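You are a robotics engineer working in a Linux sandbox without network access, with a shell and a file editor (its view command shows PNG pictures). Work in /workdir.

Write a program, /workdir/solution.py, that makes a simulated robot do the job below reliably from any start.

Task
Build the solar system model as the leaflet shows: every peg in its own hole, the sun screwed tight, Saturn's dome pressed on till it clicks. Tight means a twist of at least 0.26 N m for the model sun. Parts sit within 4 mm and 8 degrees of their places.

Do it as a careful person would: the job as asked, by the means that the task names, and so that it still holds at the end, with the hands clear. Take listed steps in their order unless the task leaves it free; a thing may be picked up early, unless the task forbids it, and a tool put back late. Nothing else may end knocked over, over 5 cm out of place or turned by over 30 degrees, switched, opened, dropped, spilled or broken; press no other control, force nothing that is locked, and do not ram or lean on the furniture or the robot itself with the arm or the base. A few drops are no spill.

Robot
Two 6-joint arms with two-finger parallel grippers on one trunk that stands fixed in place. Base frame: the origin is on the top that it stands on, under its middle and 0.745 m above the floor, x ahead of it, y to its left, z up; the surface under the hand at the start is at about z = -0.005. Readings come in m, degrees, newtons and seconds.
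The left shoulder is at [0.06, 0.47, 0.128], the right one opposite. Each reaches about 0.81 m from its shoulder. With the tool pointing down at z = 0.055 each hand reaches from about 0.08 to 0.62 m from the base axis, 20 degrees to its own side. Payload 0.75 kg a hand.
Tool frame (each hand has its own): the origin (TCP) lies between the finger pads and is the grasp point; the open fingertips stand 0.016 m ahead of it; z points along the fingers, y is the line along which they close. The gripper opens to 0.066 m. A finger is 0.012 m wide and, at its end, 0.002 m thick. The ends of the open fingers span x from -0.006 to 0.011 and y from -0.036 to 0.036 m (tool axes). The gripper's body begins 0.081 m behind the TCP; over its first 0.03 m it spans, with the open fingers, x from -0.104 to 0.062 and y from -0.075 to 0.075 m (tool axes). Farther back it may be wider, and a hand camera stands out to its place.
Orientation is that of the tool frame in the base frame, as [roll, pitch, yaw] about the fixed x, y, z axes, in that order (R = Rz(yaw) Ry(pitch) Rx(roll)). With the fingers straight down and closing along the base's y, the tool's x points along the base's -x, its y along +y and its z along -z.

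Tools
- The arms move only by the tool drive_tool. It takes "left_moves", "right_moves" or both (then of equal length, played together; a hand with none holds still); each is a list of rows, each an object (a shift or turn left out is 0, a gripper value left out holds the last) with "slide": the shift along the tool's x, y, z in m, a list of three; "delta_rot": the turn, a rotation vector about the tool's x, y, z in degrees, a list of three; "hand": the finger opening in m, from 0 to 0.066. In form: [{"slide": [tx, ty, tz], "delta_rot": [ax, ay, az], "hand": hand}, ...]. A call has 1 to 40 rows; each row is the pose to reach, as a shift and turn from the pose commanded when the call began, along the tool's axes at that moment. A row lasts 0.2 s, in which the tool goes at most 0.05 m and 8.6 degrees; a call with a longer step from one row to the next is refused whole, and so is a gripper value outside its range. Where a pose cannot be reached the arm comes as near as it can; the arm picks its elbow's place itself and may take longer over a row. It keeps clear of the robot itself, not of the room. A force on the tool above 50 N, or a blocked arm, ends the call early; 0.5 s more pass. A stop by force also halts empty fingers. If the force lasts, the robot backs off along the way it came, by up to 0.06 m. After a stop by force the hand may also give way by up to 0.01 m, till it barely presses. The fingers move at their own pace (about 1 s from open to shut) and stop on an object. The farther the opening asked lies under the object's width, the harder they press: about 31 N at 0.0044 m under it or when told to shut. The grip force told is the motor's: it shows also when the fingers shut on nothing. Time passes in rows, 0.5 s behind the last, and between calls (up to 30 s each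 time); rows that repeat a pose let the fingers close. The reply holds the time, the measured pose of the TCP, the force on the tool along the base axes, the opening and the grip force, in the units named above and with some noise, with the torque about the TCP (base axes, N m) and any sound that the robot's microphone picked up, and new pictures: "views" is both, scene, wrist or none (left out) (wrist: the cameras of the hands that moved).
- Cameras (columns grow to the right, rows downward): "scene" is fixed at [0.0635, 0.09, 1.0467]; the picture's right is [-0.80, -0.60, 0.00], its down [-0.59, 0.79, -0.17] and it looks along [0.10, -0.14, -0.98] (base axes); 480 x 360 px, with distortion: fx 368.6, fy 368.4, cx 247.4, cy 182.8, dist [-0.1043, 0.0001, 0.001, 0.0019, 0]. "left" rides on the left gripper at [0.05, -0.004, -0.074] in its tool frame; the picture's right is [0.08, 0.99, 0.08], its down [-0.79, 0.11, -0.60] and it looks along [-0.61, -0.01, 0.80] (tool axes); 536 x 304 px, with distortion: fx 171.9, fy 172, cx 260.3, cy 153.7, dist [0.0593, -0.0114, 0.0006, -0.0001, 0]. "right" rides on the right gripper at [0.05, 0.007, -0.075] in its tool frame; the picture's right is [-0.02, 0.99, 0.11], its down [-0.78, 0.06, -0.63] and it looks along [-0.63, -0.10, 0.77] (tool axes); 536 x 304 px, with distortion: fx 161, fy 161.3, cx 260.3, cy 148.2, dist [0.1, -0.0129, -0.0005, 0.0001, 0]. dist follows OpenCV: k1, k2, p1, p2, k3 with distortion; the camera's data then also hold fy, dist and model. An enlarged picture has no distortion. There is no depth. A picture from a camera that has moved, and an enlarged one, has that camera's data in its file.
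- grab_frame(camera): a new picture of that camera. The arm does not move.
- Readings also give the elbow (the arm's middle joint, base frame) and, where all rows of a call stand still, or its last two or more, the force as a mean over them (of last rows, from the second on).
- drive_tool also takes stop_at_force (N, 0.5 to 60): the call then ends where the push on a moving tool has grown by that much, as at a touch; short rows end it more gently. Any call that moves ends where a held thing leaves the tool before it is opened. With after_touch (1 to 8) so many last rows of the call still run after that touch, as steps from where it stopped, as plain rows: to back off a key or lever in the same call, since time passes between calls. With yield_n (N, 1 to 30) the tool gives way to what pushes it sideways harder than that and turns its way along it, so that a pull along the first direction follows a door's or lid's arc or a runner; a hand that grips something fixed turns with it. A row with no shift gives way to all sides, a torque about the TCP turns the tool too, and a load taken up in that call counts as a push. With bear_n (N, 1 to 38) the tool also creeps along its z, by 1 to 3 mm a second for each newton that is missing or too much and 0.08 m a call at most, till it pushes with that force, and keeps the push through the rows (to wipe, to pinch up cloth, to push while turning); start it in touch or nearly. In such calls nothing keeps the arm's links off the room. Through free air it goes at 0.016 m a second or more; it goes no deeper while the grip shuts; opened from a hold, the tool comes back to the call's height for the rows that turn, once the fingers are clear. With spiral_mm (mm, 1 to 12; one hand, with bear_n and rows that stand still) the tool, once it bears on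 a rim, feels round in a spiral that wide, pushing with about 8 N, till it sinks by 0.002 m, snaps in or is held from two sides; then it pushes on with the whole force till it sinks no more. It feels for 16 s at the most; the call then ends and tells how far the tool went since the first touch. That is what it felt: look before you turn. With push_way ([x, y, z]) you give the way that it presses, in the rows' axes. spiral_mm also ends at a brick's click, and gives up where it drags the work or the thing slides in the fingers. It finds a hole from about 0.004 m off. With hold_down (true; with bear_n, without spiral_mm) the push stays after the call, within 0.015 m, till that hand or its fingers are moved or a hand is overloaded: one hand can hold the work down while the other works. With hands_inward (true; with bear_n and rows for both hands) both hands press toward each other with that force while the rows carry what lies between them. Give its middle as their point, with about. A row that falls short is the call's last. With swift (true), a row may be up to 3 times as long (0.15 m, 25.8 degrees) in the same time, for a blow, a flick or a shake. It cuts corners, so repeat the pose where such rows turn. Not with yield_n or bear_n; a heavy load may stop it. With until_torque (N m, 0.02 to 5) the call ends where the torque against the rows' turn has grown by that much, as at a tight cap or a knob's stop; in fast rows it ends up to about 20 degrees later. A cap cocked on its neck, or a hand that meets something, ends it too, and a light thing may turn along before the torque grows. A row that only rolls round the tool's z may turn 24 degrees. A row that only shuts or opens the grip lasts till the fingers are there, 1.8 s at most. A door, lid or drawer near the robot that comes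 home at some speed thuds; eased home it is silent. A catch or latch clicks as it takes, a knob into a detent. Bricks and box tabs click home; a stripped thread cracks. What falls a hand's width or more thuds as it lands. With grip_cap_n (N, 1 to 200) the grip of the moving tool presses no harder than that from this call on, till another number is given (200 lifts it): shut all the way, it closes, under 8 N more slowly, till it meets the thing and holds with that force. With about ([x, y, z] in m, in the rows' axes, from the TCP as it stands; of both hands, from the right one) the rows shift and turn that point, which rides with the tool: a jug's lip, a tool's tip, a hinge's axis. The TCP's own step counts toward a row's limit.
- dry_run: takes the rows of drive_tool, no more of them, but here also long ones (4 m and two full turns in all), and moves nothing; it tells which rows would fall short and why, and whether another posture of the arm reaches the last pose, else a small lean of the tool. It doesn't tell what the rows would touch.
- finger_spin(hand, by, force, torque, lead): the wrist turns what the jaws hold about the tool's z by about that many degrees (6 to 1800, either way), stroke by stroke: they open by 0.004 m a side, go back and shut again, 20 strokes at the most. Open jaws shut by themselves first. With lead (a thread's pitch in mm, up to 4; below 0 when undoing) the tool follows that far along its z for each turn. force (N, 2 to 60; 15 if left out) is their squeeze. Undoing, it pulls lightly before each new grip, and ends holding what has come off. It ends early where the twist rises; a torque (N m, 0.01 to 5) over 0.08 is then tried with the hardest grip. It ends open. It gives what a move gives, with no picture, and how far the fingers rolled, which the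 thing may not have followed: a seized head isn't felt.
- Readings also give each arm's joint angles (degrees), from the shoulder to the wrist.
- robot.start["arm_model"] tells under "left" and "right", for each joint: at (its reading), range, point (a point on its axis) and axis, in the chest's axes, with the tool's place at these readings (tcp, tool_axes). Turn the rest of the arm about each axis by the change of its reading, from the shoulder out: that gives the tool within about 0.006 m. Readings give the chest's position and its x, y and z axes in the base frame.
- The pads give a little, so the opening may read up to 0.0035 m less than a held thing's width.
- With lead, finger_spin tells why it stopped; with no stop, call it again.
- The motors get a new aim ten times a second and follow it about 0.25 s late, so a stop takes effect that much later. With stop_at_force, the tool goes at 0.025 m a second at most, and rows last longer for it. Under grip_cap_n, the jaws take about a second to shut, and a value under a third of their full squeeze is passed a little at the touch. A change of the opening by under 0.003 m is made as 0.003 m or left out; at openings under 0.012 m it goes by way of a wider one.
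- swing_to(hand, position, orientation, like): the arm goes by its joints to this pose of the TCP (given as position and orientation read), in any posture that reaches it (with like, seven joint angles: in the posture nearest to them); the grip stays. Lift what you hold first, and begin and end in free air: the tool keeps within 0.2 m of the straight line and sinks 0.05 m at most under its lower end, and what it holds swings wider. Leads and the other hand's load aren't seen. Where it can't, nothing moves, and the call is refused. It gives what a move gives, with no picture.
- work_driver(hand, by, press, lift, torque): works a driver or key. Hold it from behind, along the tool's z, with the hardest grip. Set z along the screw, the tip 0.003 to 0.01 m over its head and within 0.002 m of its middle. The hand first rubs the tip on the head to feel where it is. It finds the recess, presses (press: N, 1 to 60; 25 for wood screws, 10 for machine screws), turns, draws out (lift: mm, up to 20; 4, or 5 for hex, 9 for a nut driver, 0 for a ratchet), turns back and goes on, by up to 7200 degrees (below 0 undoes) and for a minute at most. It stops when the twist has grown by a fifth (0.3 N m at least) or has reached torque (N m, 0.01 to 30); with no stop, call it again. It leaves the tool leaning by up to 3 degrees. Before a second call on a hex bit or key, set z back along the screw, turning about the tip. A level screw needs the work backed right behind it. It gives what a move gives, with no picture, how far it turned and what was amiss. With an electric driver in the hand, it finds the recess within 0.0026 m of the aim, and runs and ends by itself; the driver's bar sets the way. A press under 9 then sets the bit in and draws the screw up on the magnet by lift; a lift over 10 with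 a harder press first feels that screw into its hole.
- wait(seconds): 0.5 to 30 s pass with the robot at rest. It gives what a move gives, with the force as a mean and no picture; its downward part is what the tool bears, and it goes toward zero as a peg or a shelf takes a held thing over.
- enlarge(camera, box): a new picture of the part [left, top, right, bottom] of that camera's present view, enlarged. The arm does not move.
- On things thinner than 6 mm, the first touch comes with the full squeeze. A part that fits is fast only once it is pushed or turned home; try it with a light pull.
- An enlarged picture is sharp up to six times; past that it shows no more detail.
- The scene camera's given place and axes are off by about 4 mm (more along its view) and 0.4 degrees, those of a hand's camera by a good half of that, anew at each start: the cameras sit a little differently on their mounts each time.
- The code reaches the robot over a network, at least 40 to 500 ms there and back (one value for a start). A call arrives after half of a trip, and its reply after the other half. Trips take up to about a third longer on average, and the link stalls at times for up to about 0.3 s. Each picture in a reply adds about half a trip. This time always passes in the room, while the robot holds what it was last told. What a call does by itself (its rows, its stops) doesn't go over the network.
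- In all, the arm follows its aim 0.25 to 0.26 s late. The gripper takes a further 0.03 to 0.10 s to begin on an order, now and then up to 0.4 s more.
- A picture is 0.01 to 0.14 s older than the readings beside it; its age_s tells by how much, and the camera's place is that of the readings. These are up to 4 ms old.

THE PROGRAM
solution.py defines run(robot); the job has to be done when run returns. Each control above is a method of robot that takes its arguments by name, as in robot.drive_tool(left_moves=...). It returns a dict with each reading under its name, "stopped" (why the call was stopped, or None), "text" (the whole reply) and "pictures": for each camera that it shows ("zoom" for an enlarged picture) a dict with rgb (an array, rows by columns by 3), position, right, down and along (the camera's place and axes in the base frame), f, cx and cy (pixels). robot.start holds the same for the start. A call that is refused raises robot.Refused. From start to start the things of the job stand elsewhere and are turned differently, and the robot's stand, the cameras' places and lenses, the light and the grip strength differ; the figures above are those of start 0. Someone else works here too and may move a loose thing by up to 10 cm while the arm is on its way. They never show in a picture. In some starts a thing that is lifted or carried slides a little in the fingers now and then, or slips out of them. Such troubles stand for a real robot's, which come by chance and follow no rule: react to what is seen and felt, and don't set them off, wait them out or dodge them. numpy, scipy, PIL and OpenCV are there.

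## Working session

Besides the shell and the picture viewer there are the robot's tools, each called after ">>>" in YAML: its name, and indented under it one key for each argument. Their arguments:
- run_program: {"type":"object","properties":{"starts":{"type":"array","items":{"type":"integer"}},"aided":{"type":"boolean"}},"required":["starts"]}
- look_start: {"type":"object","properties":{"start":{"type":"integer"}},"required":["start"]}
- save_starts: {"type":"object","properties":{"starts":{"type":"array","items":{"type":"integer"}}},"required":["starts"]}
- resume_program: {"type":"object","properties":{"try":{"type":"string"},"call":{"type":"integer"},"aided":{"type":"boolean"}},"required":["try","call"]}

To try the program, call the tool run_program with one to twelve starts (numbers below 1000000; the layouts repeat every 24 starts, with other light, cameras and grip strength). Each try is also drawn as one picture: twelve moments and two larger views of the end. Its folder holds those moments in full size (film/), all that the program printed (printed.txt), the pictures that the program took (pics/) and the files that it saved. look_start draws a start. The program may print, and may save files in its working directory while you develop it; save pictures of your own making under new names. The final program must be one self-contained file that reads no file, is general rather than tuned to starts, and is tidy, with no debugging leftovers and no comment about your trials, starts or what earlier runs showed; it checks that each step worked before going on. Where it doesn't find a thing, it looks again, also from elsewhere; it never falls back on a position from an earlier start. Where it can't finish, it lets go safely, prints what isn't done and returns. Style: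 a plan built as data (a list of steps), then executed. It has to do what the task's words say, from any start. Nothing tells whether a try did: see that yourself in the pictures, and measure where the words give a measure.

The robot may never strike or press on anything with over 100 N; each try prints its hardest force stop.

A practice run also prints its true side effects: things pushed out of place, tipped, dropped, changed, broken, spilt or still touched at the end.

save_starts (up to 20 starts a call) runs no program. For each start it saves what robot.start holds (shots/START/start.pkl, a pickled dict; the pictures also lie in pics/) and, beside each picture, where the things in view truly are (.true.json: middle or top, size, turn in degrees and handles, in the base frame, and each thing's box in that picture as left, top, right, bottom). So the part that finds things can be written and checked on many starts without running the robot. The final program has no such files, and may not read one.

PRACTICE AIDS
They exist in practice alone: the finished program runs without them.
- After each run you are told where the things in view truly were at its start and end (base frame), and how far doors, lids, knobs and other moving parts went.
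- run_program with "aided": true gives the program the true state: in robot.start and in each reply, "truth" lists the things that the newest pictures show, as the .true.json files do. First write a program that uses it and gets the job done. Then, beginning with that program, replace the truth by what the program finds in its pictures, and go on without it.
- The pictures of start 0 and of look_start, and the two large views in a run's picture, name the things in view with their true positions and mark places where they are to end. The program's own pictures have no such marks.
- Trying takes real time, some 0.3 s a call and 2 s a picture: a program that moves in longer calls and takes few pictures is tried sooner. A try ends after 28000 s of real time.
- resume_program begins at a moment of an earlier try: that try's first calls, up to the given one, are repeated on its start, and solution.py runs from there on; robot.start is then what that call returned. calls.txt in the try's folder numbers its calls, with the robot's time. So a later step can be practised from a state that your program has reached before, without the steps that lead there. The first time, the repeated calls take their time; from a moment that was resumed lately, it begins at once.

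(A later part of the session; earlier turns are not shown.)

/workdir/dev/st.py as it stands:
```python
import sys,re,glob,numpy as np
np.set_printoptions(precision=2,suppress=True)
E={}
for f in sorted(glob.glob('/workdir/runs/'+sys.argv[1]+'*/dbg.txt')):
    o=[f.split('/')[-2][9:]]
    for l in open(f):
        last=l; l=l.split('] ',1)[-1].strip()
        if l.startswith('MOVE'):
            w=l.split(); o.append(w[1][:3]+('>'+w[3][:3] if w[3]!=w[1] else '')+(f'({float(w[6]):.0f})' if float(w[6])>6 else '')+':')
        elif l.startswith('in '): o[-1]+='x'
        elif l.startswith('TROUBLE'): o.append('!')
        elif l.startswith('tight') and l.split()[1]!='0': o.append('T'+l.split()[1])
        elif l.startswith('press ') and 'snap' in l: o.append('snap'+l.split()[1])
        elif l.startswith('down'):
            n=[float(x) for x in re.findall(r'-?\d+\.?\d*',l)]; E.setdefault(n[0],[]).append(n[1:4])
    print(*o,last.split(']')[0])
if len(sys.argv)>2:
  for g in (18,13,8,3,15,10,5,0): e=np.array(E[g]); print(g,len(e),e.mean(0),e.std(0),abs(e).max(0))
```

```bash
cd /workdir && python3 dev/st.py 021 1 | cut -c1-260; cat dev/d.sh; head -60 runs/021_start91/dbg.txt | cut -c1-330
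```

```text
78 sun:x T0.9 ven:xx mer:xx mar:x moo:xxx ear:xx nep:x ura:x jup:x bow:x rin:x dom:x snap8 [800 z281 1060s w1581
79 sun:x T0.66 ven:x mer:x mar:x moo:x ear:x nep:x ura:x jup:x bow: ! bow(8):xx rin:x dom:x [821 z323 1068s w1560
84 sun: ! sun:xxx T0.46 ven(6):x mer:x mar:x moo:x ear:xx nep:x ura:x jup:x bow:x rin:x dom:x snap20 [837 z314 1002s w1513
85 sun:xx T0.64 ven:xx mer:x mar:x moo:xxx ear:x nep:x ura:xxx jup:x bow:x rin:x dom:x snap12 [814 z293 1057s w1464
86 sun(46):x T0.63 ven:x mer:x mar:x moo:x ear:x nep:x ura:x jup:x bow:x rin:x dom:x snap8 [756 z269 939s w1494
88 sun(8):xx T0.54 ven:x mer:x mar:x moo:x ear:x nep:x ura:x jup:x bow:x rin:x dom:x snap16 [810 z291 1077s w1597
89 sun:x T0.48 ven:x mer:x mar:x moo:x ear:x nep:x ura:x jup: ! jup:x bow:x rin:x dom(6):xx snap8 [834 z319 962s w1486
90 sun(7):x T0.73 ven:x mer:x mar:x moo:x ear:xx nep:x ura:x jup:x bow:x rin:x dom:x snap8 [754 z271 898s w1316
91 sun:xx ! ! ! ! ! [931 z761 1262s w1629
92 sun:x T0.73 ven:x mer:x mar:x moo:x ! ear:xxx nep:x ura:x jup:x bow:x rin: ! rin(43):x dom:x snap8 [1048 z501 1282s w1800
94 sun:xxxxx ! sun:x T1.02 ven:x mer:x mar:xx moo:x ear:x nep:x ura:x jup:x bow:xxx rin:x dom:x snap8 [910 z329 1143s w1726
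95 sun:x T0.76 ven:x mer:x mar:xx moo:xx ear:x nep:x ura:xx jup:x bow:x rin:x dom:x snap8 [791 z277 947s w1393
18 178 [-0.12 -0.04 -0.58] [0.73 0.96 1.61] [ 2.9  3.1 10. ]
13 178 [ 0.01 -0.    0.12] [0.54 0.72 1.39] [1.4 2.1 5.3]
8 178 [ 0.02 -0.02  0.38] [0.57 0.65 1.28] [1.6 2.8 5. ]
3 178 [ 0.01 -0.03  0.13] [0.59 0.66 1.29] [1.6 2.3 6.3]
15 179 [ 0.01 -0.04  0.11] [0.59 0.61 0.88] [1.6 1.4 3.5]
10 179 [0.06 0.01 0.1 ] [0.57 0.52 0.89] [2.1 1.9 2.6]
5 179 [ 0.07 -0.02  0.13] [0.6  0.59 0.9 ] [2.1 2.3 3. ]
0 179 [ 0.04 -0.07  0.11] [0.57 0.55 0.84] [2.  1.7 3.8]
#!/bin/sh
# d.sh RUN_START from to [exclude]
sed 's/ z[0-9]* [0-9]*s w[0-9]*//' /workdir/runs/$(echo $1 | sed 's/_/_start/')/dbg.txt | sed -n "/$2/,/$3/p" | grep -v "${4:-twist\|travel\|down \|carry cost\|  disc }" | sed 's/  */ /g; s/\[ /[/g; s/ \]/]/g' | cut -c1-${W:-150}
[0 z0 0s w0] STEP survey table
[189 z161 216s w249] disc [ 0.2896 -0.0562  0.0166] -93.51641805188294 0.9600904833894426 [8, 7]
[189 z161 216s w284] leaflet 0.82 (array([466.9, -82.5,  -8.3]), -1)
[189 z161 216s w525] found neptune[468, 232, 38] t0 m0.91 earth[154, -172, 43] t0 m0.92 ring[269, -315, 11] t0 m0.92 dome[350, -320, 14] t0 m0.88 jupiter[316, 128, 48] t0 m0.87 uranus[186, 143, 44] t0 m0.85 mercury[106, -158, 35] t0 m0.88 sun[406, -244, 21] t54 m0.85 bowl[335, -222, 45] t0 m0.80 mars[290, 289, 36] t0 m0.85 venus
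[189 z161 216s w525] STEP fit sun
[189 z161 216s w527]   travel [ 406.2 -243.9  105.1] level [221.4 105.1] cost 0.105 leeway 19
[191 z162 254s w552]   travel [ 406.2 -243.9  105.1] level [104.  105.1] cost 0.079 leeway 19
[193 z163 259s w556]   travel [ 406.2 -243.9  105.1] level [101.4 105.1] cost 0.082 leeway 49
[195 z164 264s w561]   travel [ 406.2 -243.9  105.1] level [102.4 105.1] cost 0.082 leeway 41
[197 z165 269s w566] inspected sun [ 406.3 -244.1   20.5] [-0.637  -0.4983  0.5882] 0.95 4
[197 z165 269s w567] MOVE sun to sun right cost 3.3 direct 3.3 tilt 30 axis in tool [-0.5183 -0.2079 -0.8295] [2. 0. 8.]
[197 z165 269s w567]   travel [ 398.3 -270.4   64.7] level [102.4  79. ] cost 0.079 leeway 23
[200 z166 276s w574]   see sun [ 0.3  0.3 -0. ] foot [0.3 0.4 0. ] tilt 54.0 match 0.89
[202 z166 281s w577]     down 15.0 [-0.8  0.6 -0.2] [-1.4, -1.6, 1.8] [0 0 1 0 0 0]
[203 z166 282s w578]     down 10.0 [ 0.6 -0.3  1.4] [0.4, -0.5, 1.4] [0 0 1 0 0 0]
[204 z166 284s w579]     down 5.0 [-1.1 -0.7  0.1] [-2.6, -1.7, 2.4] [0 0 1 0 0 0]
[205 z166 285s w580]     down 0.0 [-0.1 -0.9 -0.1] [-2.0, -1.0, 1.8] [0 0 1 0 0 0]
[206 z166 287s w583]   shut 0.045 0.048 [-2.7, -1.6, 1.5]
[208 z167 290s w588]   load [-0.4 -0.  13.6] moved [-3.  -0.   5.2] foot [ 3.2 -1.6  0.6] match 0.36 0.0438
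[208 z167 290s w588]   carry cost 1.9
[208 z167 290s w588]   travel [289.9 -59.  103.1] level [ 90.5 103.1] cost 0.09 leeway 19
[212 z168 305s w606]   disc [ 0.  -0.1 -0.4] [-0.   -0.13 -0.13]
[213 z169 305s w608]   load [-0.7  0.1 14. ] moved [-3.3  0.1  5.5] foot [-21.8   3.8   9.7] match 0.52 0.0438
[213 z169 305s w608]   carry cost 1.1
[213 z169 305s w608]   travel [286.3 -58.8 107.7] level [ 99.8 107.7] cost 0.098 leeway 35
[215 z170 310s w613]   disc [ 0.1 -0.4  0.1] [-0.01 -0.02  0.1 ]
[216 z171 310s w615]   load [-1.  -0.2 13.9] moved [-0.2 -0.3 -0.1] foot [-1.1  0.4 -0.3] match 0.54 0.0438
[218 z171 315s w619]     down 18.0 [-1.3 -1.3 -0.6] [-1.3, 0.7, 2.0] [1 0 0 0 0 0]
[219 z171 316s w620]     down 13.0 [-0.7  0.  -0. ] [-0.6, 1.8, 1.8] [1 0 0 0 0 0]
[220 z171 318s w622]     down 8.0 [ 0.5 -0.3 -0.5] [0.0, -0.1, 2.6] [1 0 0 0 0 0]
[221 z171 319s w623]     down 3.0 [ 0.5 -0.3  1.3] [-0.5, -0.6, 4.5] [1 0 0 0 0 0]
[222 z171 320s w626]     down -2.0 [-0.3  1.2  5.9] [-3.1, -2.9, 13.4] [1 0 0 0 0 0]
[222 z171 320s w626]   in 1 [-0.3  1.2  3.9] of 4.5 [-3.1, -2.9, 13.4]
[224 z172 322s w629]   disc [0.2 0.5 0.2] [-0.03 -0.07 -0.01]
[225 z173 322s w631]   load [-0.7  0.6 13.4] moved [ 0.3  0.8 -0.5] foot [ 0.8 -0.1 -0.2] match 0.49 0.0438
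[227 z173 328s w635]     down 18.0 [ 0.1 -0.4 -1. ] [0.3, 0.7, 1.6] [1 0 0 0 0 0]
[228 z173 329s w637]     down 13.0 [-0.6  0.  -0.8] [0.9, -0.6, 1.9] [1 0 0 0 0 0]
[229 z173 330s w638]     down 8.0 [-0.7  0.9 -0.4] [0.6, 0.8, 2.2] [1 0 0 0 0 0]
[230 z173 332s w640]     down 3.0 [-0.6 -0.3  0.5] [0.4, -1.1, 3.5] [1 0 0 0 0 0]
[231 z173 333s w642]     down -2.0 [-0.3 -0.2  5.3] [-1.1, -3.4, 13.5] [1 0 0 0 0 0]
[232 z173 348s w674]    >> drive_tool stopped in row 3 (right hand): the held thing left the tool; the commanded pose is now the measured one | the right tool went since the first touch: [0.0041, -0.014, -0.0063] | stopped in row 3 (right hand): the held thing left the tool; the commanded pose is now the measured one
[232 z173 348s w674]   spiral [  6.1 -13.7  -2.8] [-2.8, -6.9, -0.7]
[232 z173 348s w674]   in 2 [  6.1 -13.7  -2.8] of 4.5 [-2.8, -6.9, -0.7]
[232 z173 348s w674] TROUBLE the sun slipped out of the fingers
[232 z173 348s w674] STEP fit sun
[232 z173 348s w675]   travel [294.5 -70.4 146.5] level [ 81.8 146.5] cost 0.082 leeway 30
[242 z180 355s w687]   travel [294.5 -93.  144.5] level [146.1 144.5] cost 0.073 leeway 39
[250 z187 364s w696]   travel [275.  -81.7 144.5] level [143.7 144.5] cost 0.07 leeway 48
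[258 z194 372s w704]   travel [294.5 -70.4 146.5] level [143.4 146.5] cost 0.073 leeway 30
[266 z201 381s w714] found sun[322, 181, 19] t13 m0.51
[266 z201 381s w714]   travel [ 280. -450.  220.] level [145.2 220. ] cost 0.107 leeway 30
[433 z341 586s w901] disc [ 0.2899 -0.0562  0.0165] -93.55794046061851 0.9600904833894426 [8, 7]
[433 z341 586s w907] leaflet 0.82 (array([466.9, -82.5,  -8.3]), -1)
[433 z341 586s w939] found neptune[468, 232, 39] t0 m0.91 earth[154, -171, 43] t0 m0.92 ring[269, -315, 11] t0 m0.92 uranus[186, 144, 45] t0 m0.89 dome[351, -320, 14] t0 m0.88 mercury[106, -158, 35] t0 m0.89 jupiter[316, 128, 48] t0 m0.88 bowl[335, -222, 45] t0 m0.81 mars[290, 289, 36] t0 m0.85 venus[364, 230, 43] t0 m0.76
[433 z341 586s w939] TROUBLE the sun is nowhere to be seen
[433 z341 586s w939] STEP fit sun
[599 z481 811s w1130] disc [ 0.2899 -0.0562  0.0165] -93.55794046061851 0.9600904833894426 [8, 7]
[599 z481 811s w1138] leaflet 0.82 (array([466.9, -82.5,  -8.3]), -1)
[599 z481 811s w1177] found moon[142, 304, 34] t0 m0.94 neptune[468, 232, 39] t0 m0.90 earth[154, -171, 43] t0 m0.93 ring[269, -315, 11] t0 m0.92 uranus[186, 143, 45] t0 m0.89 jupiter[316, 128, 48] t0 m0.88 dome[351, -320, 14] t0 m0.88 mercury[106, -158, 35] t0 m0.88 mars[290, 289, 36] t0 m0.86 bowl[335, -222, 45] t0 m0.78 venus
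[599 z481 811s w1177] TROUBLE the sun is nowhere to be seen
```

View /workdir/runs/021_start91/film.png

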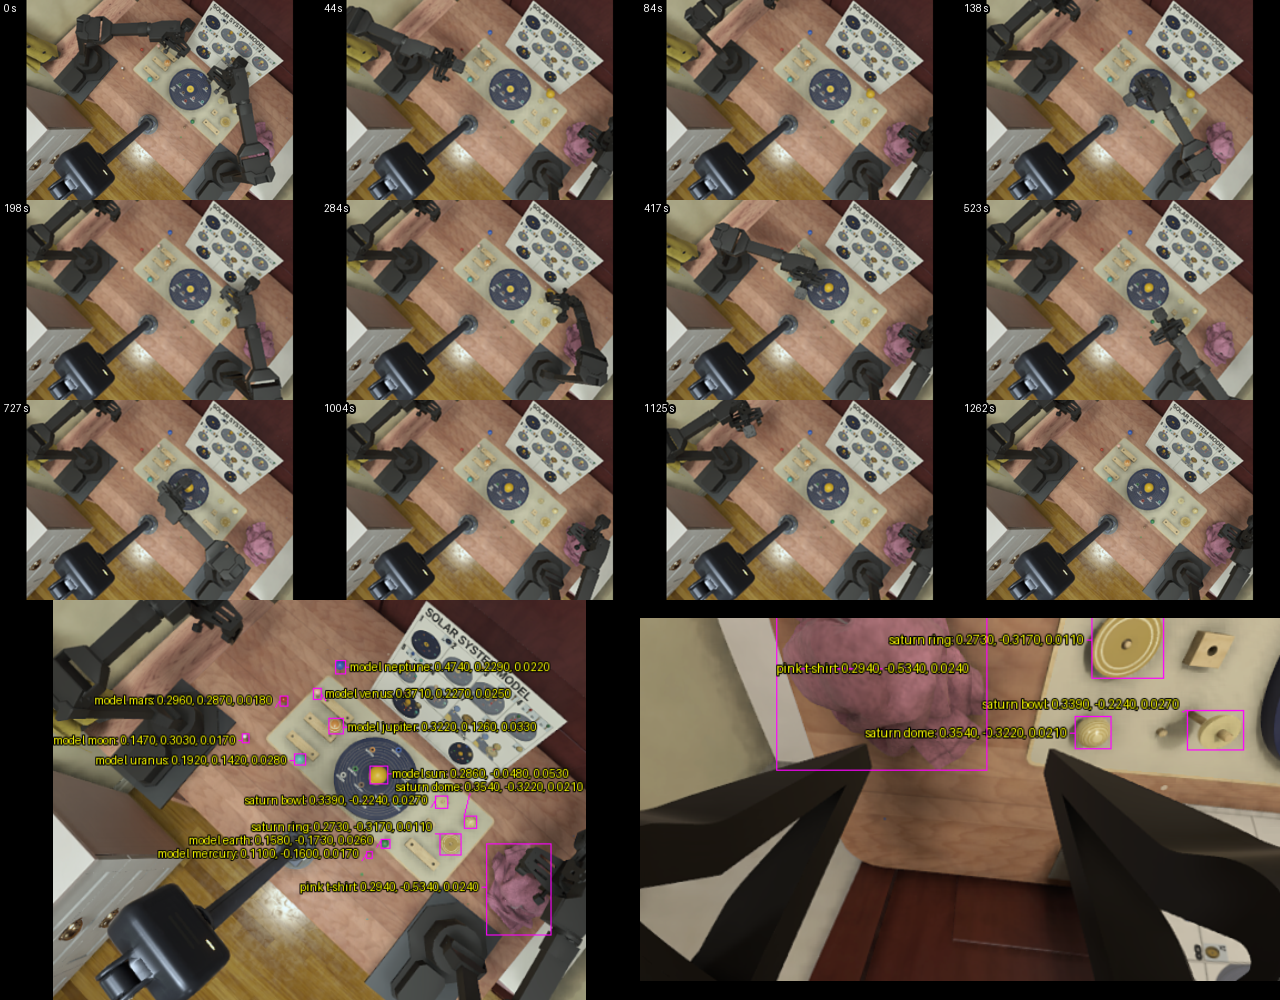

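```bash
cd /workdir && for s in 84 94 85 88 86; do echo == $s; W=170 sh dev/d.sh 021_$s "STEP fit sun" "STEP screw" | grep -v "^.*found" | head -50; done
```

```text
== 84
[189] STEP fit sun
[194] inspected sun [432.5 -89.4 25.1] [0.0252 0.0163 0.9995] 0.8 2
[194] MOVE sun to sun right cost 2.1 direct 2.1 tilt 22 axis in tool [-0.4067 -0. -0.9135] [2. 0. 8.]
[197] see sun [0.4 0.5 0.] foot [0.3 -0.8 0.1] tilt 3.5 match 0.7
[203] shut 0.046 0.0479 [-4.3, -5.7, 2.0]
[205] load [-1.8 -0.1 9.7] moved [-4.8 -0.1 1.3] foot [-2.2 0.3 -0.1] match 0.7 0.046
[209] load [-1.6 -0.1 10.2] moved [0.2 0. 0.5] foot [-15.2 5.8 4.9] match 0.73 0.046
[209] TROUBLE the sun sits badly in the fingers
[213] load [-1.4 -0.1 10.3] moved [0.3 -0.1 0.] foot [0.1 0.2 -0.] match 0.81 0.046
[222] STEP fit sun
[264] inspected sun [140.4 -159.7 18.7] [0.2647 -0.9167 0.2992] 0.96 4
[264] MOVE sun to sun right cost 3.6 direct 3.6 tilt 35 axis in tool [-0.6428 0. -0.766] [2. 0. 8.]
[267] see sun [-0.1 0.5 0.4] foot [-0.1 0.5 0.4] tilt 72.6 match 0.88
[273] shut 0.046 0.0479 [-2.0, -2.8, 1.9]
[275] load [2.3 0.1 7.7] moved [-0.6 0.1 -0.4] foot [-0.7 0.1 -0.4] match 0.85 0.046
[279] load [2.2 0. 8.5] moved [-0.1 -0.1 0.9] foot [-0.2 -0.1 1.] match 0.82 0.046
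[286] in 0 [2.9 2.4 -0.3] of 4.5 [0.6, 1.9, 8.7]
[289] load [2.2 -0.2 7.6] moved [-0. -0.2 -0.9] foot [0.4 -0.2 -1.2] match 0.82 0.046
[296] in 1 [1.2 1.3 -0.7] of 4.5 [-2.1, -1.5, 6.5]
[299] load [2.6 -0.3 8.1] moved [0.4 -0. 0.5] foot [0.8 0.1 0.2] match 0.78 0.046
[306] in 2 [-0.2 -0. -5.4] of 4.5 [0.2, 3.4, 1.5]
[311] see sun [0. 0.3 -1.] foot [-0. 0.2 -1.] tilt 0.2 match 0.87
[311] STEP screw sun
== 94
[189] STEP fit sun
[198] inspected sun [399.8 -231. 34.3] [-0. 0. 1.] 0.95 4
[198] MOVE sun to sun right cost 0.6 direct 0.6 tilt 8 axis in tool [-0.1392 -0. -0.9903] [2. 0. 8.]
[201] see sun [0. -0. 0.4] foot [0. -0. 0.4] tilt 0.0 match 0.81
[207] shut 0.0469 0.0484 [-1.7, -0.4, 3.1]
[209] load [2.8 -0.3 6.6] moved [0.7 -0.3 -0.9] foot [4.1 1.7 -1.6] match 0.81 0.0469
[213] load [2.5 -0.2 6.5] moved [-0.3 0.1 -0.1] foot [-0.3 0.1 -0.1] match 0.75 0.0469
[219] in 0 [-0.7 0.9 0.7] of 4.6 [-0.2, -0.1, 6.4]
[222] load [2.3 -0. 5.4] moved [-0.2 0.2 -1.1] foot [-0.4 0.4 -1.] match 0.78 0.0469
[228] in 1 [-0.2 1. 0.8] of 4.6 [-1.3, -0.1, 6.9]
[231] load [2.8 -0.1 6.5] moved [0.5 -0. 1.] foot [0.5 0.1 1.] match 0.78 0.0469
[238] >> drive_tool None | the right tool went since the first touch: [0.0017, 0.002, -0.0028]
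[238] spiral [1.5 1.9 -2.5] [-8.8, -6.6, 6.9]
[238] in 2 [1.5 1.9 -2.5] of 4.6 [-8.8, -6.6, 6.9]
[242] NO TRACK
[243] load [2.9 0.3 6.5] moved [0.2 0.3 0.1] foot [13.4 6.7 -7.7] match 0.67 0.0469
[246] load [2.7 0.3 6.5] moved [-0.2 0. -0.] foot [-13.6 -4.9 7.7] match 0.78 0.0469
[249] load [3. 0.3 6.5] moved [0.3 -0.1 -0.1] foot [0.4 -0.1 -0.1] match 0.78 0.0469
[257] >> drive_tool None | the right tool went since the first touch: [0.0012, -0.0016, 0.0]
[257] spiral [1.3 -0.1 0.1] [2.7, 7.9, 6.9]
[257] in 5 [1.3 -0.1 0.1] of 4.6 [2.7, 7.9, 6.9]
[261] load [2.7 0.1 6.4] moved [-0.3 -0.1 -0.] foot [3.8 3. -1.8] match 0.73 0.0465
[265] load [2.8 -0.1 6.4] moved [0.1 -0.2 -0.1] foot [-0.8 -0.3 0.2] match 0.63 0.0465
[272] >> drive_tool None | the right tool went since the first touch: [-0.0004, -0.0009, -0.0019]
[272] spiral [0.3 -1.4 -0.8] [-1.7, -0.5, 4.7]
[272] in 7 [0.3 -1.4 -0.8] of 4.6 [-1.7, -0.5, 4.7]
[274] TROUBLE the sun does not go into its place
[278] load [3.1 0.1 6.8] moved [0.3 0.2 0.5] foot [1.7 1.1 -0.3] match 0.77 0.0465
[286] STEP fit sun
[328] inspected sun [104.7 -165.7 29.2] [0. -0. 1.] 0.94 4
[328] MOVE sun to sun right cost 0.6 direct 0.6 tilt 8 axis in tool [-0.1392 -0. -0.9903] [2. 0. 8.]
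[332] see sun [0.1 0.1 0.] foot [0.1 0.1 0.] tilt 0.0 match 0.83
[338] shut 0.0469 0.0484 [-0.3, 0.6, 7.3]
[340] load [2.1 0. 7.2] moved [0.4 0. -0.9] foot [0.4 0. -0.9] match 0.78 0.0469
[345] load [2.4 0.1 7.] moved [0.3 0.1 -0.2] foot [0.3 0.1 -0.2] match 0.74 0.0469
[352] in 0 [-0.2 -0.2 -3.3] of 4.6 [1.0, 2.4, 8.5]
[357] see sun [0. 0.2 1.2] foot [-3.9 -2.7 1.6] tilt 8.1 match 0.78
[357] STEP screw sun
== 85
[189] STEP fit sun
[197] inspected sun [346.6 -191.8 24.3] [0.9398 0.1726 0.2949] 0.95 4
[197] MOVE sun to sun right cost 5.0 direct 5.0 tilt 16 axis in tool [-0.8988 -0. -0.4384] [2. 0. 8.]
[200] see sun [-0. -0.1 0.4] foot [0. 0. 0.1] tilt 72.3 match 0.88
[206] shut 0.0464 0.0479 [1.0, -1.2, 3.0]
[208] load [2.3 0.2 7.] moved [0.2 0.2 -1.3] foot [0.4 0.1 -1.5] match 0.76 0.0464
[212] load [2.1 0.2 7.2] moved [-0.2 0. 0.2] foot [-0.2 0.3 0.3] match 0.73 0.0464
[219] in 0 [0.3 0.6 -1.6] of 4.5 [-1.4, -4.4, 5.6]
[222] load [2.3 -0. 7.1] moved [0.1 -0.2 -0.1] foot [-0. -0.1 0.2] match 0.79 0.0464
[229] in 1 [-0.1 -0.2 -5.6] of 4.5 [-2.7, -1.6, 2.7]
[234] see sun [0.2 -0.1 -0.9] foot [0.1 -0.1 -0.9] tilt 0.2 match 0.86
[234] STEP screw sun
== 88
[189] STEP fit sun
[197] inspected sun [446.8 -285.3 22.5] [0.9564 -0.0258 0.2911] 0.95 4
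[197] MOVE sun to sun right cost 8.3 direct 8.3 tilt 26 axis in tool [-0.8109 0.2079 -0.547] [5. 0. 12.]
[200] see sun [-0.4 0.2 0.5] foot [-0.4 0.1 0.6] tilt 73.3 match 0.88
[206] shut 0.0451 0.0479 [0.4, -0.4, 0.5]
[208] load [5.2 0.2 12.8] moved [0.9 0.2 -0.2] foot [0.9 -0.2 -0.2] match 0.83 0.0451
[213] load [4.9 0.2 12.7] moved [-0.2 -0. -0.2] foot [-0.2 -0.1 -0.2] match 0.79 0.0451
[221] pressed [0.1 -0.9 -2.3] [-0.4, 0.3, 8.4]
[221] in 0 [0.1 -0.9 -2.3] of 4.5 [-0.4, 0.3, 8.4]
[224] load [5.3 0.4 12.9] moved [0.4 0.2 0.2] foot [0.6 0.5 -0.] match 0.82 0.0451
[231] in 1 [-0.1 0.8 -2.9] of 4.5 [-2.2, -3.2, 6.8]
[236] see sun [0.1 0.1 1.6] foot [0.1 0.1 1.6] tilt 0.1 match 0.8
[236] STEP screw sun
== 86
[189] STEP fit sun
[196] inspected sun [488.9 -115.7 21.7] [0.2137 0.9311 0.2954] 0.89 2
[196] MOVE sun to sun right cost 45.5 direct 45.5 tilt 30 axis in tool [-0.7574 0.4067 -0.5108] [5. 0. 12.]
[199] see sun [0.1 -0.2 0.3] foot [0.1 -0.2 0.2] tilt 72.6 match 0.85
[205] shut 0.0464 0.0486 [4.9, 7.6, 6.3]
[207] load [4.2 -0.2 11.1] moved [-0.5 -0.2 -5.] foot [1.4 1.9 -6.4] match 0.86 0.0464
[211] load [4.6 0.1 11.3] moved [0.4 0.3 0.2] foot [0.4 0.3 0.3] match 0.84 0.0464
[218] in 0 [0.1 -0.3 -4.6] of 4.6 [-2.5, -3.8, 2.9]
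[223] see sun [-0. 0.1 0.2] foot [-0.2 0.1 0.2] tilt 0.3 match 0.87
[223] STEP screw sun
```

```bash
cd /workdir && cat exp/look.py; cat exp/fit3.py; cat dev/harness.py; ls runs/021_start91 runs/021_start91/pics | head -30
```

```text
import sys,time; sys.path.insert(0,'/workdir/dev')
from sets import *; import show,plot
m=load_src(); ims=[]
for a in sys.argv[1:]:
  pat,n,*c=a.split(','); c=np.array(list(map(float,c)))/1000
  for s,b,vs in load_sets(m,pat,None,[int(n)]):
    for v in m.best_views(vs,c,.02,5):
        z=m.unit(c-v.C); x=m.unit(np.cross(z,m.UP+1e-3)); y=np.cross(z,x); g=np.linspace(-.05,.05,300)
        ims.append(m.sample(v.rgb,v.pixel(c+g[None,:,None]*x+g[:,None,None]*y))[:,:,::-1].copy())
plot.grid(ims,5)
import sys,re; sys.path.insert(0,'/workdir/dev')
from cases import *; import show,plot
m=load_src(); M={}; out=[]
for f in glob.glob('/workdir/runs/'+sys.argv[1]+'*/dbg.txt'):
    for l in open(f):
        g=re.match(r'\[(\d+) .*\]   (?:see|load) .* match ([\d.]+)',l)
        if g: M[f.split('/')[-2].replace('_start','s')+':'+g[1]]=float(g[2])
for c,p,vs in load_cases(m,sys.argv[1],None,sys.argv[3:]):
    if sys.argv[2] not in (c['who'],'all'): continue
    q=p.refit(vs[0],c['slack']); out.append((q.match,show.crop(m,vs[0],q,size=380,reach=.0007,label=c['id'])))
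    print(c['id'],c['who'][-4:],c['name'][:3],M.get(c['id']),round(q.match,2),m.mm(q.centre-p.centre),m.mm(q.foot-p.foot),round(q.tilt/m.DEG,1))
out.sort(key=lambda o:o[0]); plot.grid([o[1] for o in out[:8]],4)


# ---- development harness (not part of the final program)
import pickle as _pk, time as _time, traceback as _tb, os as _os, sys as _sys
np.set_printoptions(precision=4, suppress=True, linewidth=200)
class Rec:
    def __init__(s, robot):
        s.r = robot; s.start = robot.start; s.Refused = robot.Refused; s.truth = {}; s.n = 0; s.old = None; s.z = 0
        if robot.start.get('time_s', 1) > 0:
            _sys.path.insert(0, '/workdir/dev'); import replay
            run, n = open('/workdir/dev/resume.txt').read().split()
            s.old = replay.Replay('/workdir/runs/' + run); s.upto = int(n); s.start = s.old.start; s.old.Refused = s.Refused
        s.log = [('start', {}, s.strip(s.start))]; s.tr(s.start); s.t = 0; s.w0 = _time.time()
        s.out = open('dbg.txt', 'w')
    def tr(s, r):
        for t in r.get('truth') or []: s.truth[t['name'].split()[-1]] = t
    def strip(s, r):
        r = dict(r); r['pictures'] = {k: {a: b for a, b in v.items() if a != 'rgb'} for k, v in r.get('pictures', {}).items()}; return r
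    def __getattr__(s, name):
        if name.startswith('__'): raise AttributeError(name)
        def f(**kw):
            try: r = getattr(s.old if s.old and s.n < s.upto else s.r, name)(**kw)
            except s.Refused as e:
                s.n += 1; s.log.append((name, kw, {'refused': str(e)})); dbg('REFUSED', name, e); raise
            s.n += 1; s.z += name == 'enlarge'; s.log.append((name, kw, s.strip(r))); s.tr(r); s.t = r.get('time_s', s.t)
            if name != 'enlarge':
                x = [l for l in r['text'].split('\n') if l and not l.startswith(('time_s', 'left_', 'right_', 'chest', 'left joints allow', 'right joints allow'))]
                if x or r['stopped']: dbg('   >>', name, r['stopped'], '|', ' | '.join(x))
            return r
        return f
REC = None
def dbg(*a):
    if REC is None: return print(*a)
    print(f'[{REC.n} z{REC.z} {REC.t:.0f}s w{_time.time()-REC.w0:.0f}]', *a, file=REC.out, flush=True)
def mm(x): return np.round(np.asarray(x) * 1000, 1)
CASES = []
_refit = Part.refit
def _rf(part, v, slack):
    CASES.append(dict(n=REC.n, who=_sys._getframe(1).f_code.co_name, name=part.name, scale=part.scale, centre=part.centre, axis=part.axis, floor=part.floor, slack=slack,
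      views=[dict(n=REC.n, f=v.f, middle=v.middle, size=v.size, C=v.C, M=v.M, opening=v.opening, tool=v.tool)]))
    return _refit(part, v, slack)
Part.refit = _rf
_main = run
def run(robot):
    global REC
    REC = Rec(robot)
    try: _main(REC)
    except BaseException:
        dbg(_tb.format_exc()); print('CRASH', _tb.format_exc()[-400:])
    finally:
        dbg('end'); _pk.dump(REC.log, open('log.pkl', 'wb')); _pk.dump(CASES, open('cases.pkl', 'wb'))
runs/021_start91:
calls.txt
cases.pkl
dbg.txt
film
film.png
log.pkl
pics
printed.txt
solution.py

runs/021_start91/pics:
000_left.json
000_left.png
000_right.json
000_right.png
000_scene.json
000_scene.png
009_zoom.json
009_zoom.png
010_zoom.json
010_zoom.png
011_zoom.json
011_zoom.png
012_zoom.json
012_zoom.png
013_zoom.json
013_zoom.png
014_zoom.json
014_zoom.png
```

```bash
cd /workdir && export OMP_NUM_THREADS=1; cat exp/fit2.py; cat dev/cases.py; cat dev/show.py; cat dev/plot.py; python3 exp/fit2.py 021 021s91:200 021s91:208 021s91:213 021s91:216 021s91:225 021s84:197 021s84:205 021s84:209 | tail
```

```text
# show the cases whose logged match was lowest (or the given ids)
import sys,re; sys.path.insert(0,'/workdir/dev')
from cases import *; import show,plot
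m=load_src(); M={}
for f in glob.glob('/workdir/runs/'+sys.argv[1]+'*/dbg.txt'):
    for l in open(f):
        g=re.match(r'\[(\d+) .*\]   (?:see|load) .* match ([\d.]+)',l)
        if g: M[f.split('/')[-2].replace('_start','s')+':'+g[1]]=float(g[2])
ids=sys.argv[2:] or sorted(M,key=M.get)[:12]; ims=[]
print(len(M),np.percentile(list(M.values()),[1,2,5,10,25,50]))
for c,p,vs in load_cases(m,sys.argv[1],ids):
    q=p.refit(vs[0],c['slack']); ims.append(show.crop(m,vs[0],q,size=380,reach=.0007,label=c['id'])); print(c['id'],c['name'],M.get(c['id']),round(q.match,2),m.mm(q.centre-p.centre),m.mm(q.foot-p.foot))
plot.grid(ims,4)
# single-view fit cases of a run -> cases/RUN.pkl (from the run's own cases.pkl, or by replay)
import sys,os; sys.path.insert(0,'/workdir/dev')
from replay import *
def rec(n,part,views,slack,who):
    return dict(n=n,who=who,name=part.name,scale=part.scale,centre=part.centre,axis=part.axis,floor=part.floor,slack=slack,
      views=[dict(n=n-len(views)+1+i,f=v.f,middle=v.middle,size=v.size,C=v.C,M=v.M,opening=v.opening,tool=v.tool) for i,v in enumerate(views)])
def build(run):
    m=types.ModuleType('old'); exec(open(run+'/solution.py').read(),m.__dict__); m.dbg=lambda *a:None; r=Replay(run); out=[]; fit=m.Part.fit
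    def f(self,views,*a,**k):
        who=sys._getframe(1).f_code.co_name
        if who in('see','see_load'): out.append(rec(r.i,self,views,k['slack'],who))
        return fit(self,views,*a,**k)
    m.Part.fit=f
    try: m._main(r)
    except BaseException as e: print(repr(e)[:80])
    pickle.dump(out,open(run+'/cases.pkl','wb')); print(run,len(out),r.i,len(r.log))
def load_cases(m,pat,ids=None,names=None):
    for run in sorted(glob.glob('/workdir/runs/'+pat+'*')):
        log=load_log(run)
        for c in pickle.load(open(run+'/cases.pkl','rb')):
            vs=[]
            if ids and run.split('/')[-1].replace('_start','s')+':%d'%c['n'] not in ids or names and c['name'] not in names: continue
            for d in c['views']:
                v=m.View.__new__(m.View); v.__dict__.update(d); v.rgb=rgb(log[d['n']][2]['pictures']['zoom']); vs.append(v)
            c['id']=run.split('/')[-1].replace('_start','s')+':%d'%c['n']
            yield c,m.Part(c['name'],c['scale'],c['centre'],c['axis'],c['floor']),vs
if __name__=='__main__':
    for a in sys.argv[1:]: build('/workdir/runs/'+a)
import numpy as np,cv2
def crop(m,v,part,size=260,reach=.001,label=''):
    c=(part.centre*2+part.foot)/3; h=max(part.radius*1.35,part.length*.75)
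    z=m.unit(c-v.C); x=m.unit(np.cross(z,m.UP+1e-3)); y=np.cross(z,x); g=np.linspace(-h,h,size)
    im=m.sample(v.rgb,v.pixel(c+g[None,:,None]*x+g[:,None,None]*y))[:,:,::-1].copy()
    def px(X):
        d=X-v.C; d=d/(d@z)[:,None]*np.linalg.norm(c-v.C); return np.round((np.c_[d@x,d@y]/h+1)/2*(size-1)).astype(int)
    X,N,zoom,e=part.edge_offsets(v,reach)
    for p,q,k in zip(px(X),px(X+N*(np.nan_to_num(e)/zoom)[:,None]),e):
        cv2.circle(im,tuple(map(int,p)),0,(255,255,255) if np.isfinite(k) else (255,0,0),-1)
        if np.isfinite(k): cv2.circle(im,tuple(map(int,q)),1,(0,255,0) if abs(k)<.6 else (0,0,255),-1)
    cv2.putText(im,f'{part.name} {part.match:.2f} {label}',(2,12),0,.42,(255,255,255)); return im
import numpy as np,cv2
COL=[(200,0,0),(0,150,0),(0,0,220),(0,150,200),(200,0,200),(0,0,0),(150,150,0),(120,120,120)]
def panel(series,title='',w=520,h=300,line=True):
    im=np.full((h,w,3),255,np.uint8)
    xs=np.concatenate([s[0] for s in series]);ys=np.concatenate([s[1] for s in series])
    x0,x1,y0,y1=np.nanmin(xs),np.nanmax(xs),np.nanmin(ys),np.nanmax(ys)
    f=lambda x,y:(int(50+(x-x0)/(x1-x0+1e-12)*(w-60)),int(h-20-(y-y0)/(y1-y0+1e-12)*(h-40)))
    for t in np.linspace(0,1,5):
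        y=y0+t*(y1-y0);x=x0+t*(x1-x0)
        cv2.line(im,f(x0,y),f(x1,y),(225,)*3);cv2.line(im,f(x,y0),f(x,y1),(225,)*3)
        cv2.putText(im,'%.3g'%y,(2,f(x0,y)[1]+4),0,.38,(0,0,0));cv2.putText(im,'%.3g'%x,(f(x,y0)[0]-20,h-5),0,.38,(0,0,0))
    for k,(x,y) in enumerate(series):
        P=[f(a,b) for a,b in zip(x,y) if np.isfinite(a+b)]
        for p in P: cv2.circle(im,p,2,COL[k%8],-1)
        if line: cv2.polylines(im,[np.array(P)],False,COL[k%8],1,cv2.LINE_AA)
    cv2.putText(im,title,(60,13),0,.45,(0,0,0)); return im
def grid(ims,cols,f='/tmp/m.png'):
    ims=list(ims)
    H=max(i.shape[0] for i in ims);W=max(i.shape[1] for i in ims)
    ims=[np.pad(i,((0,H-i.shape[0]),(0,W-i.shape[1]),(0,0))) for i in ims]
    while len(ims)%cols: ims.append(ims[0]*0)
    cv2.imwrite(f,np.vstack([np.hstack(ims[i:i+cols]) for i in range(0,len(ims),cols)]))
700 [0.4999 0.5696 0.67   0.71   0.76   0.81  ]
021s84:197 sun 0.7 0.7 [0.4 0.5 0. ] [ 0.3 -0.8  0.1]
021s84:205 sun 0.7 0.7 [4.7 1.6 0.7] [1.8 1.  1. ]
021s84:209 sun 0.73 0.73 [ 0.   0.1 -0.5] [-1.6 16.5  3.5]
021s91:200 sun 0.89 0.89 [ 0.3  0.3 -0. ] [0.3 0.4 0. ]
021s91:208 sun 0.36 0.36 [-1.8  1.2 -5.6] [1.7 3.  1.2]
021s91:213 sun 0.52 0.52 [-3.5  4.6 -3. ] [-18.9  14.8   2.5]
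021s91:216 sun 0.54 0.54 [0.1 0.3 0.2] [-1.   0.7  0.2]
021s91:225 sun 0.49 0.49 [-0.6 -0.7  0.2] [ 0.4 -0.7  0.2]
```

View /tmp/m.png

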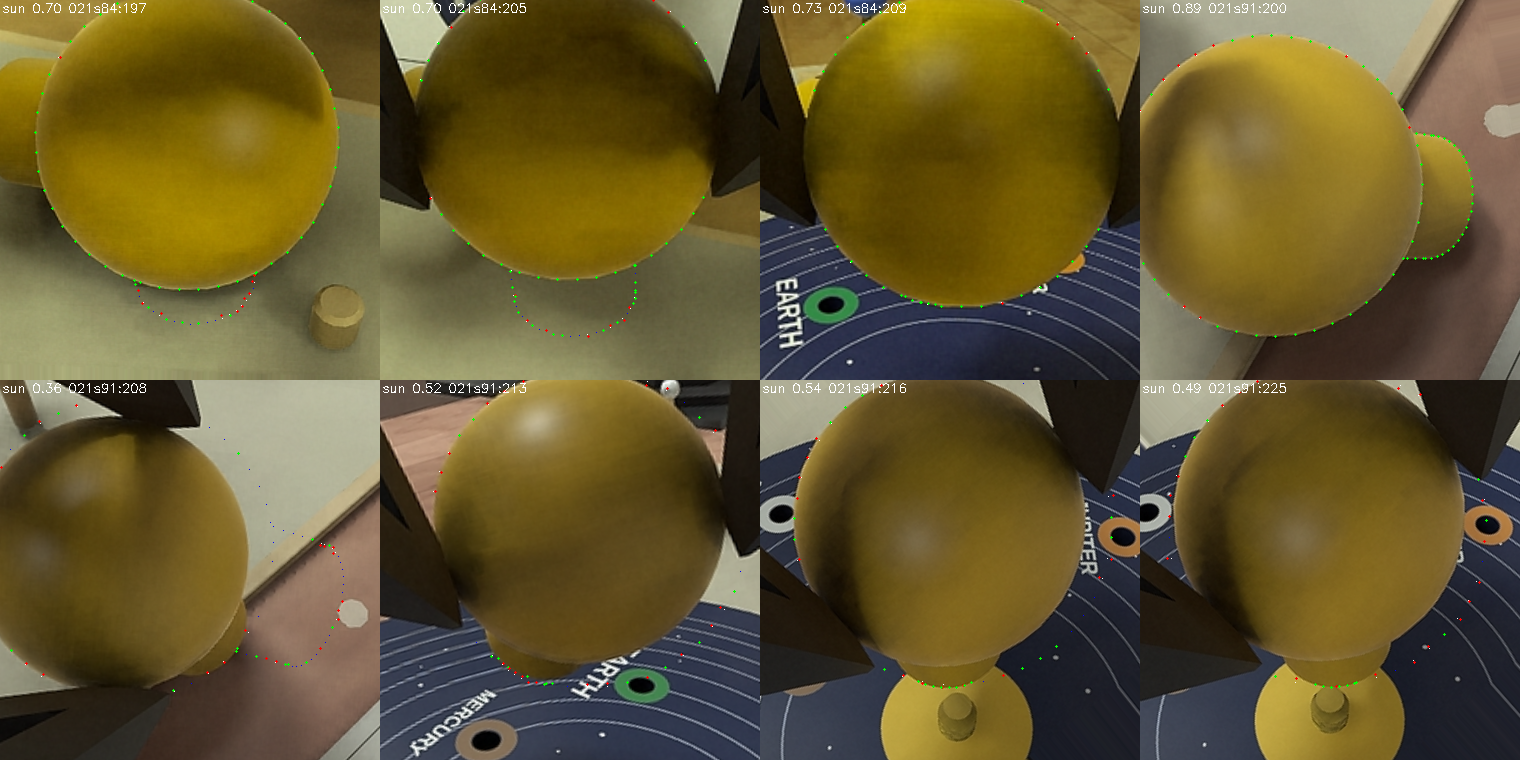

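```bash
cd /workdir && export OMP_NUM_THREADS=1; python3 exp/fit2.py 021 021s94:209 021s94:213 021s94:222 021s94:243 021s94:246 021s94:261 021s94:345 021s94:357 | tail
```

```text
700 [0.4999 0.5696 0.67   0.71   0.76   0.81  ]
021s94:209 sun 0.81 0.81 [ 0.4 -0.8  0.8] [-1.1 -4.5  1. ]
021s94:213 sun 0.75 0.75 [-0.   0.2  0.2] [-0.1  0.3  0.2]
021s94:222 sun 0.78 0.78 [-0.2 -0.   1.1] [-0.4  0.2  1.1]
021s94:243 sun 0.67 0.67 [-0.4 -0.  -0.1] [-11.  -12.    4.3]
021s94:246 sun 0.78 0.78 [0.1 0.1 0.1] [15.7  2.8  3.7]
021s94:261 sun 0.73 0.73 [0.1 0.3 0.1] [-3.1 -4.   0.9]
021s94:345 sun 0.74 0.74 [-0.2 -0.2  0.1] [-0.2 -0.2  0.1]
021s94:357 sun 0.78 0.78 [0.  0.2 1.2] [-3.9 -2.7  1.6]
```

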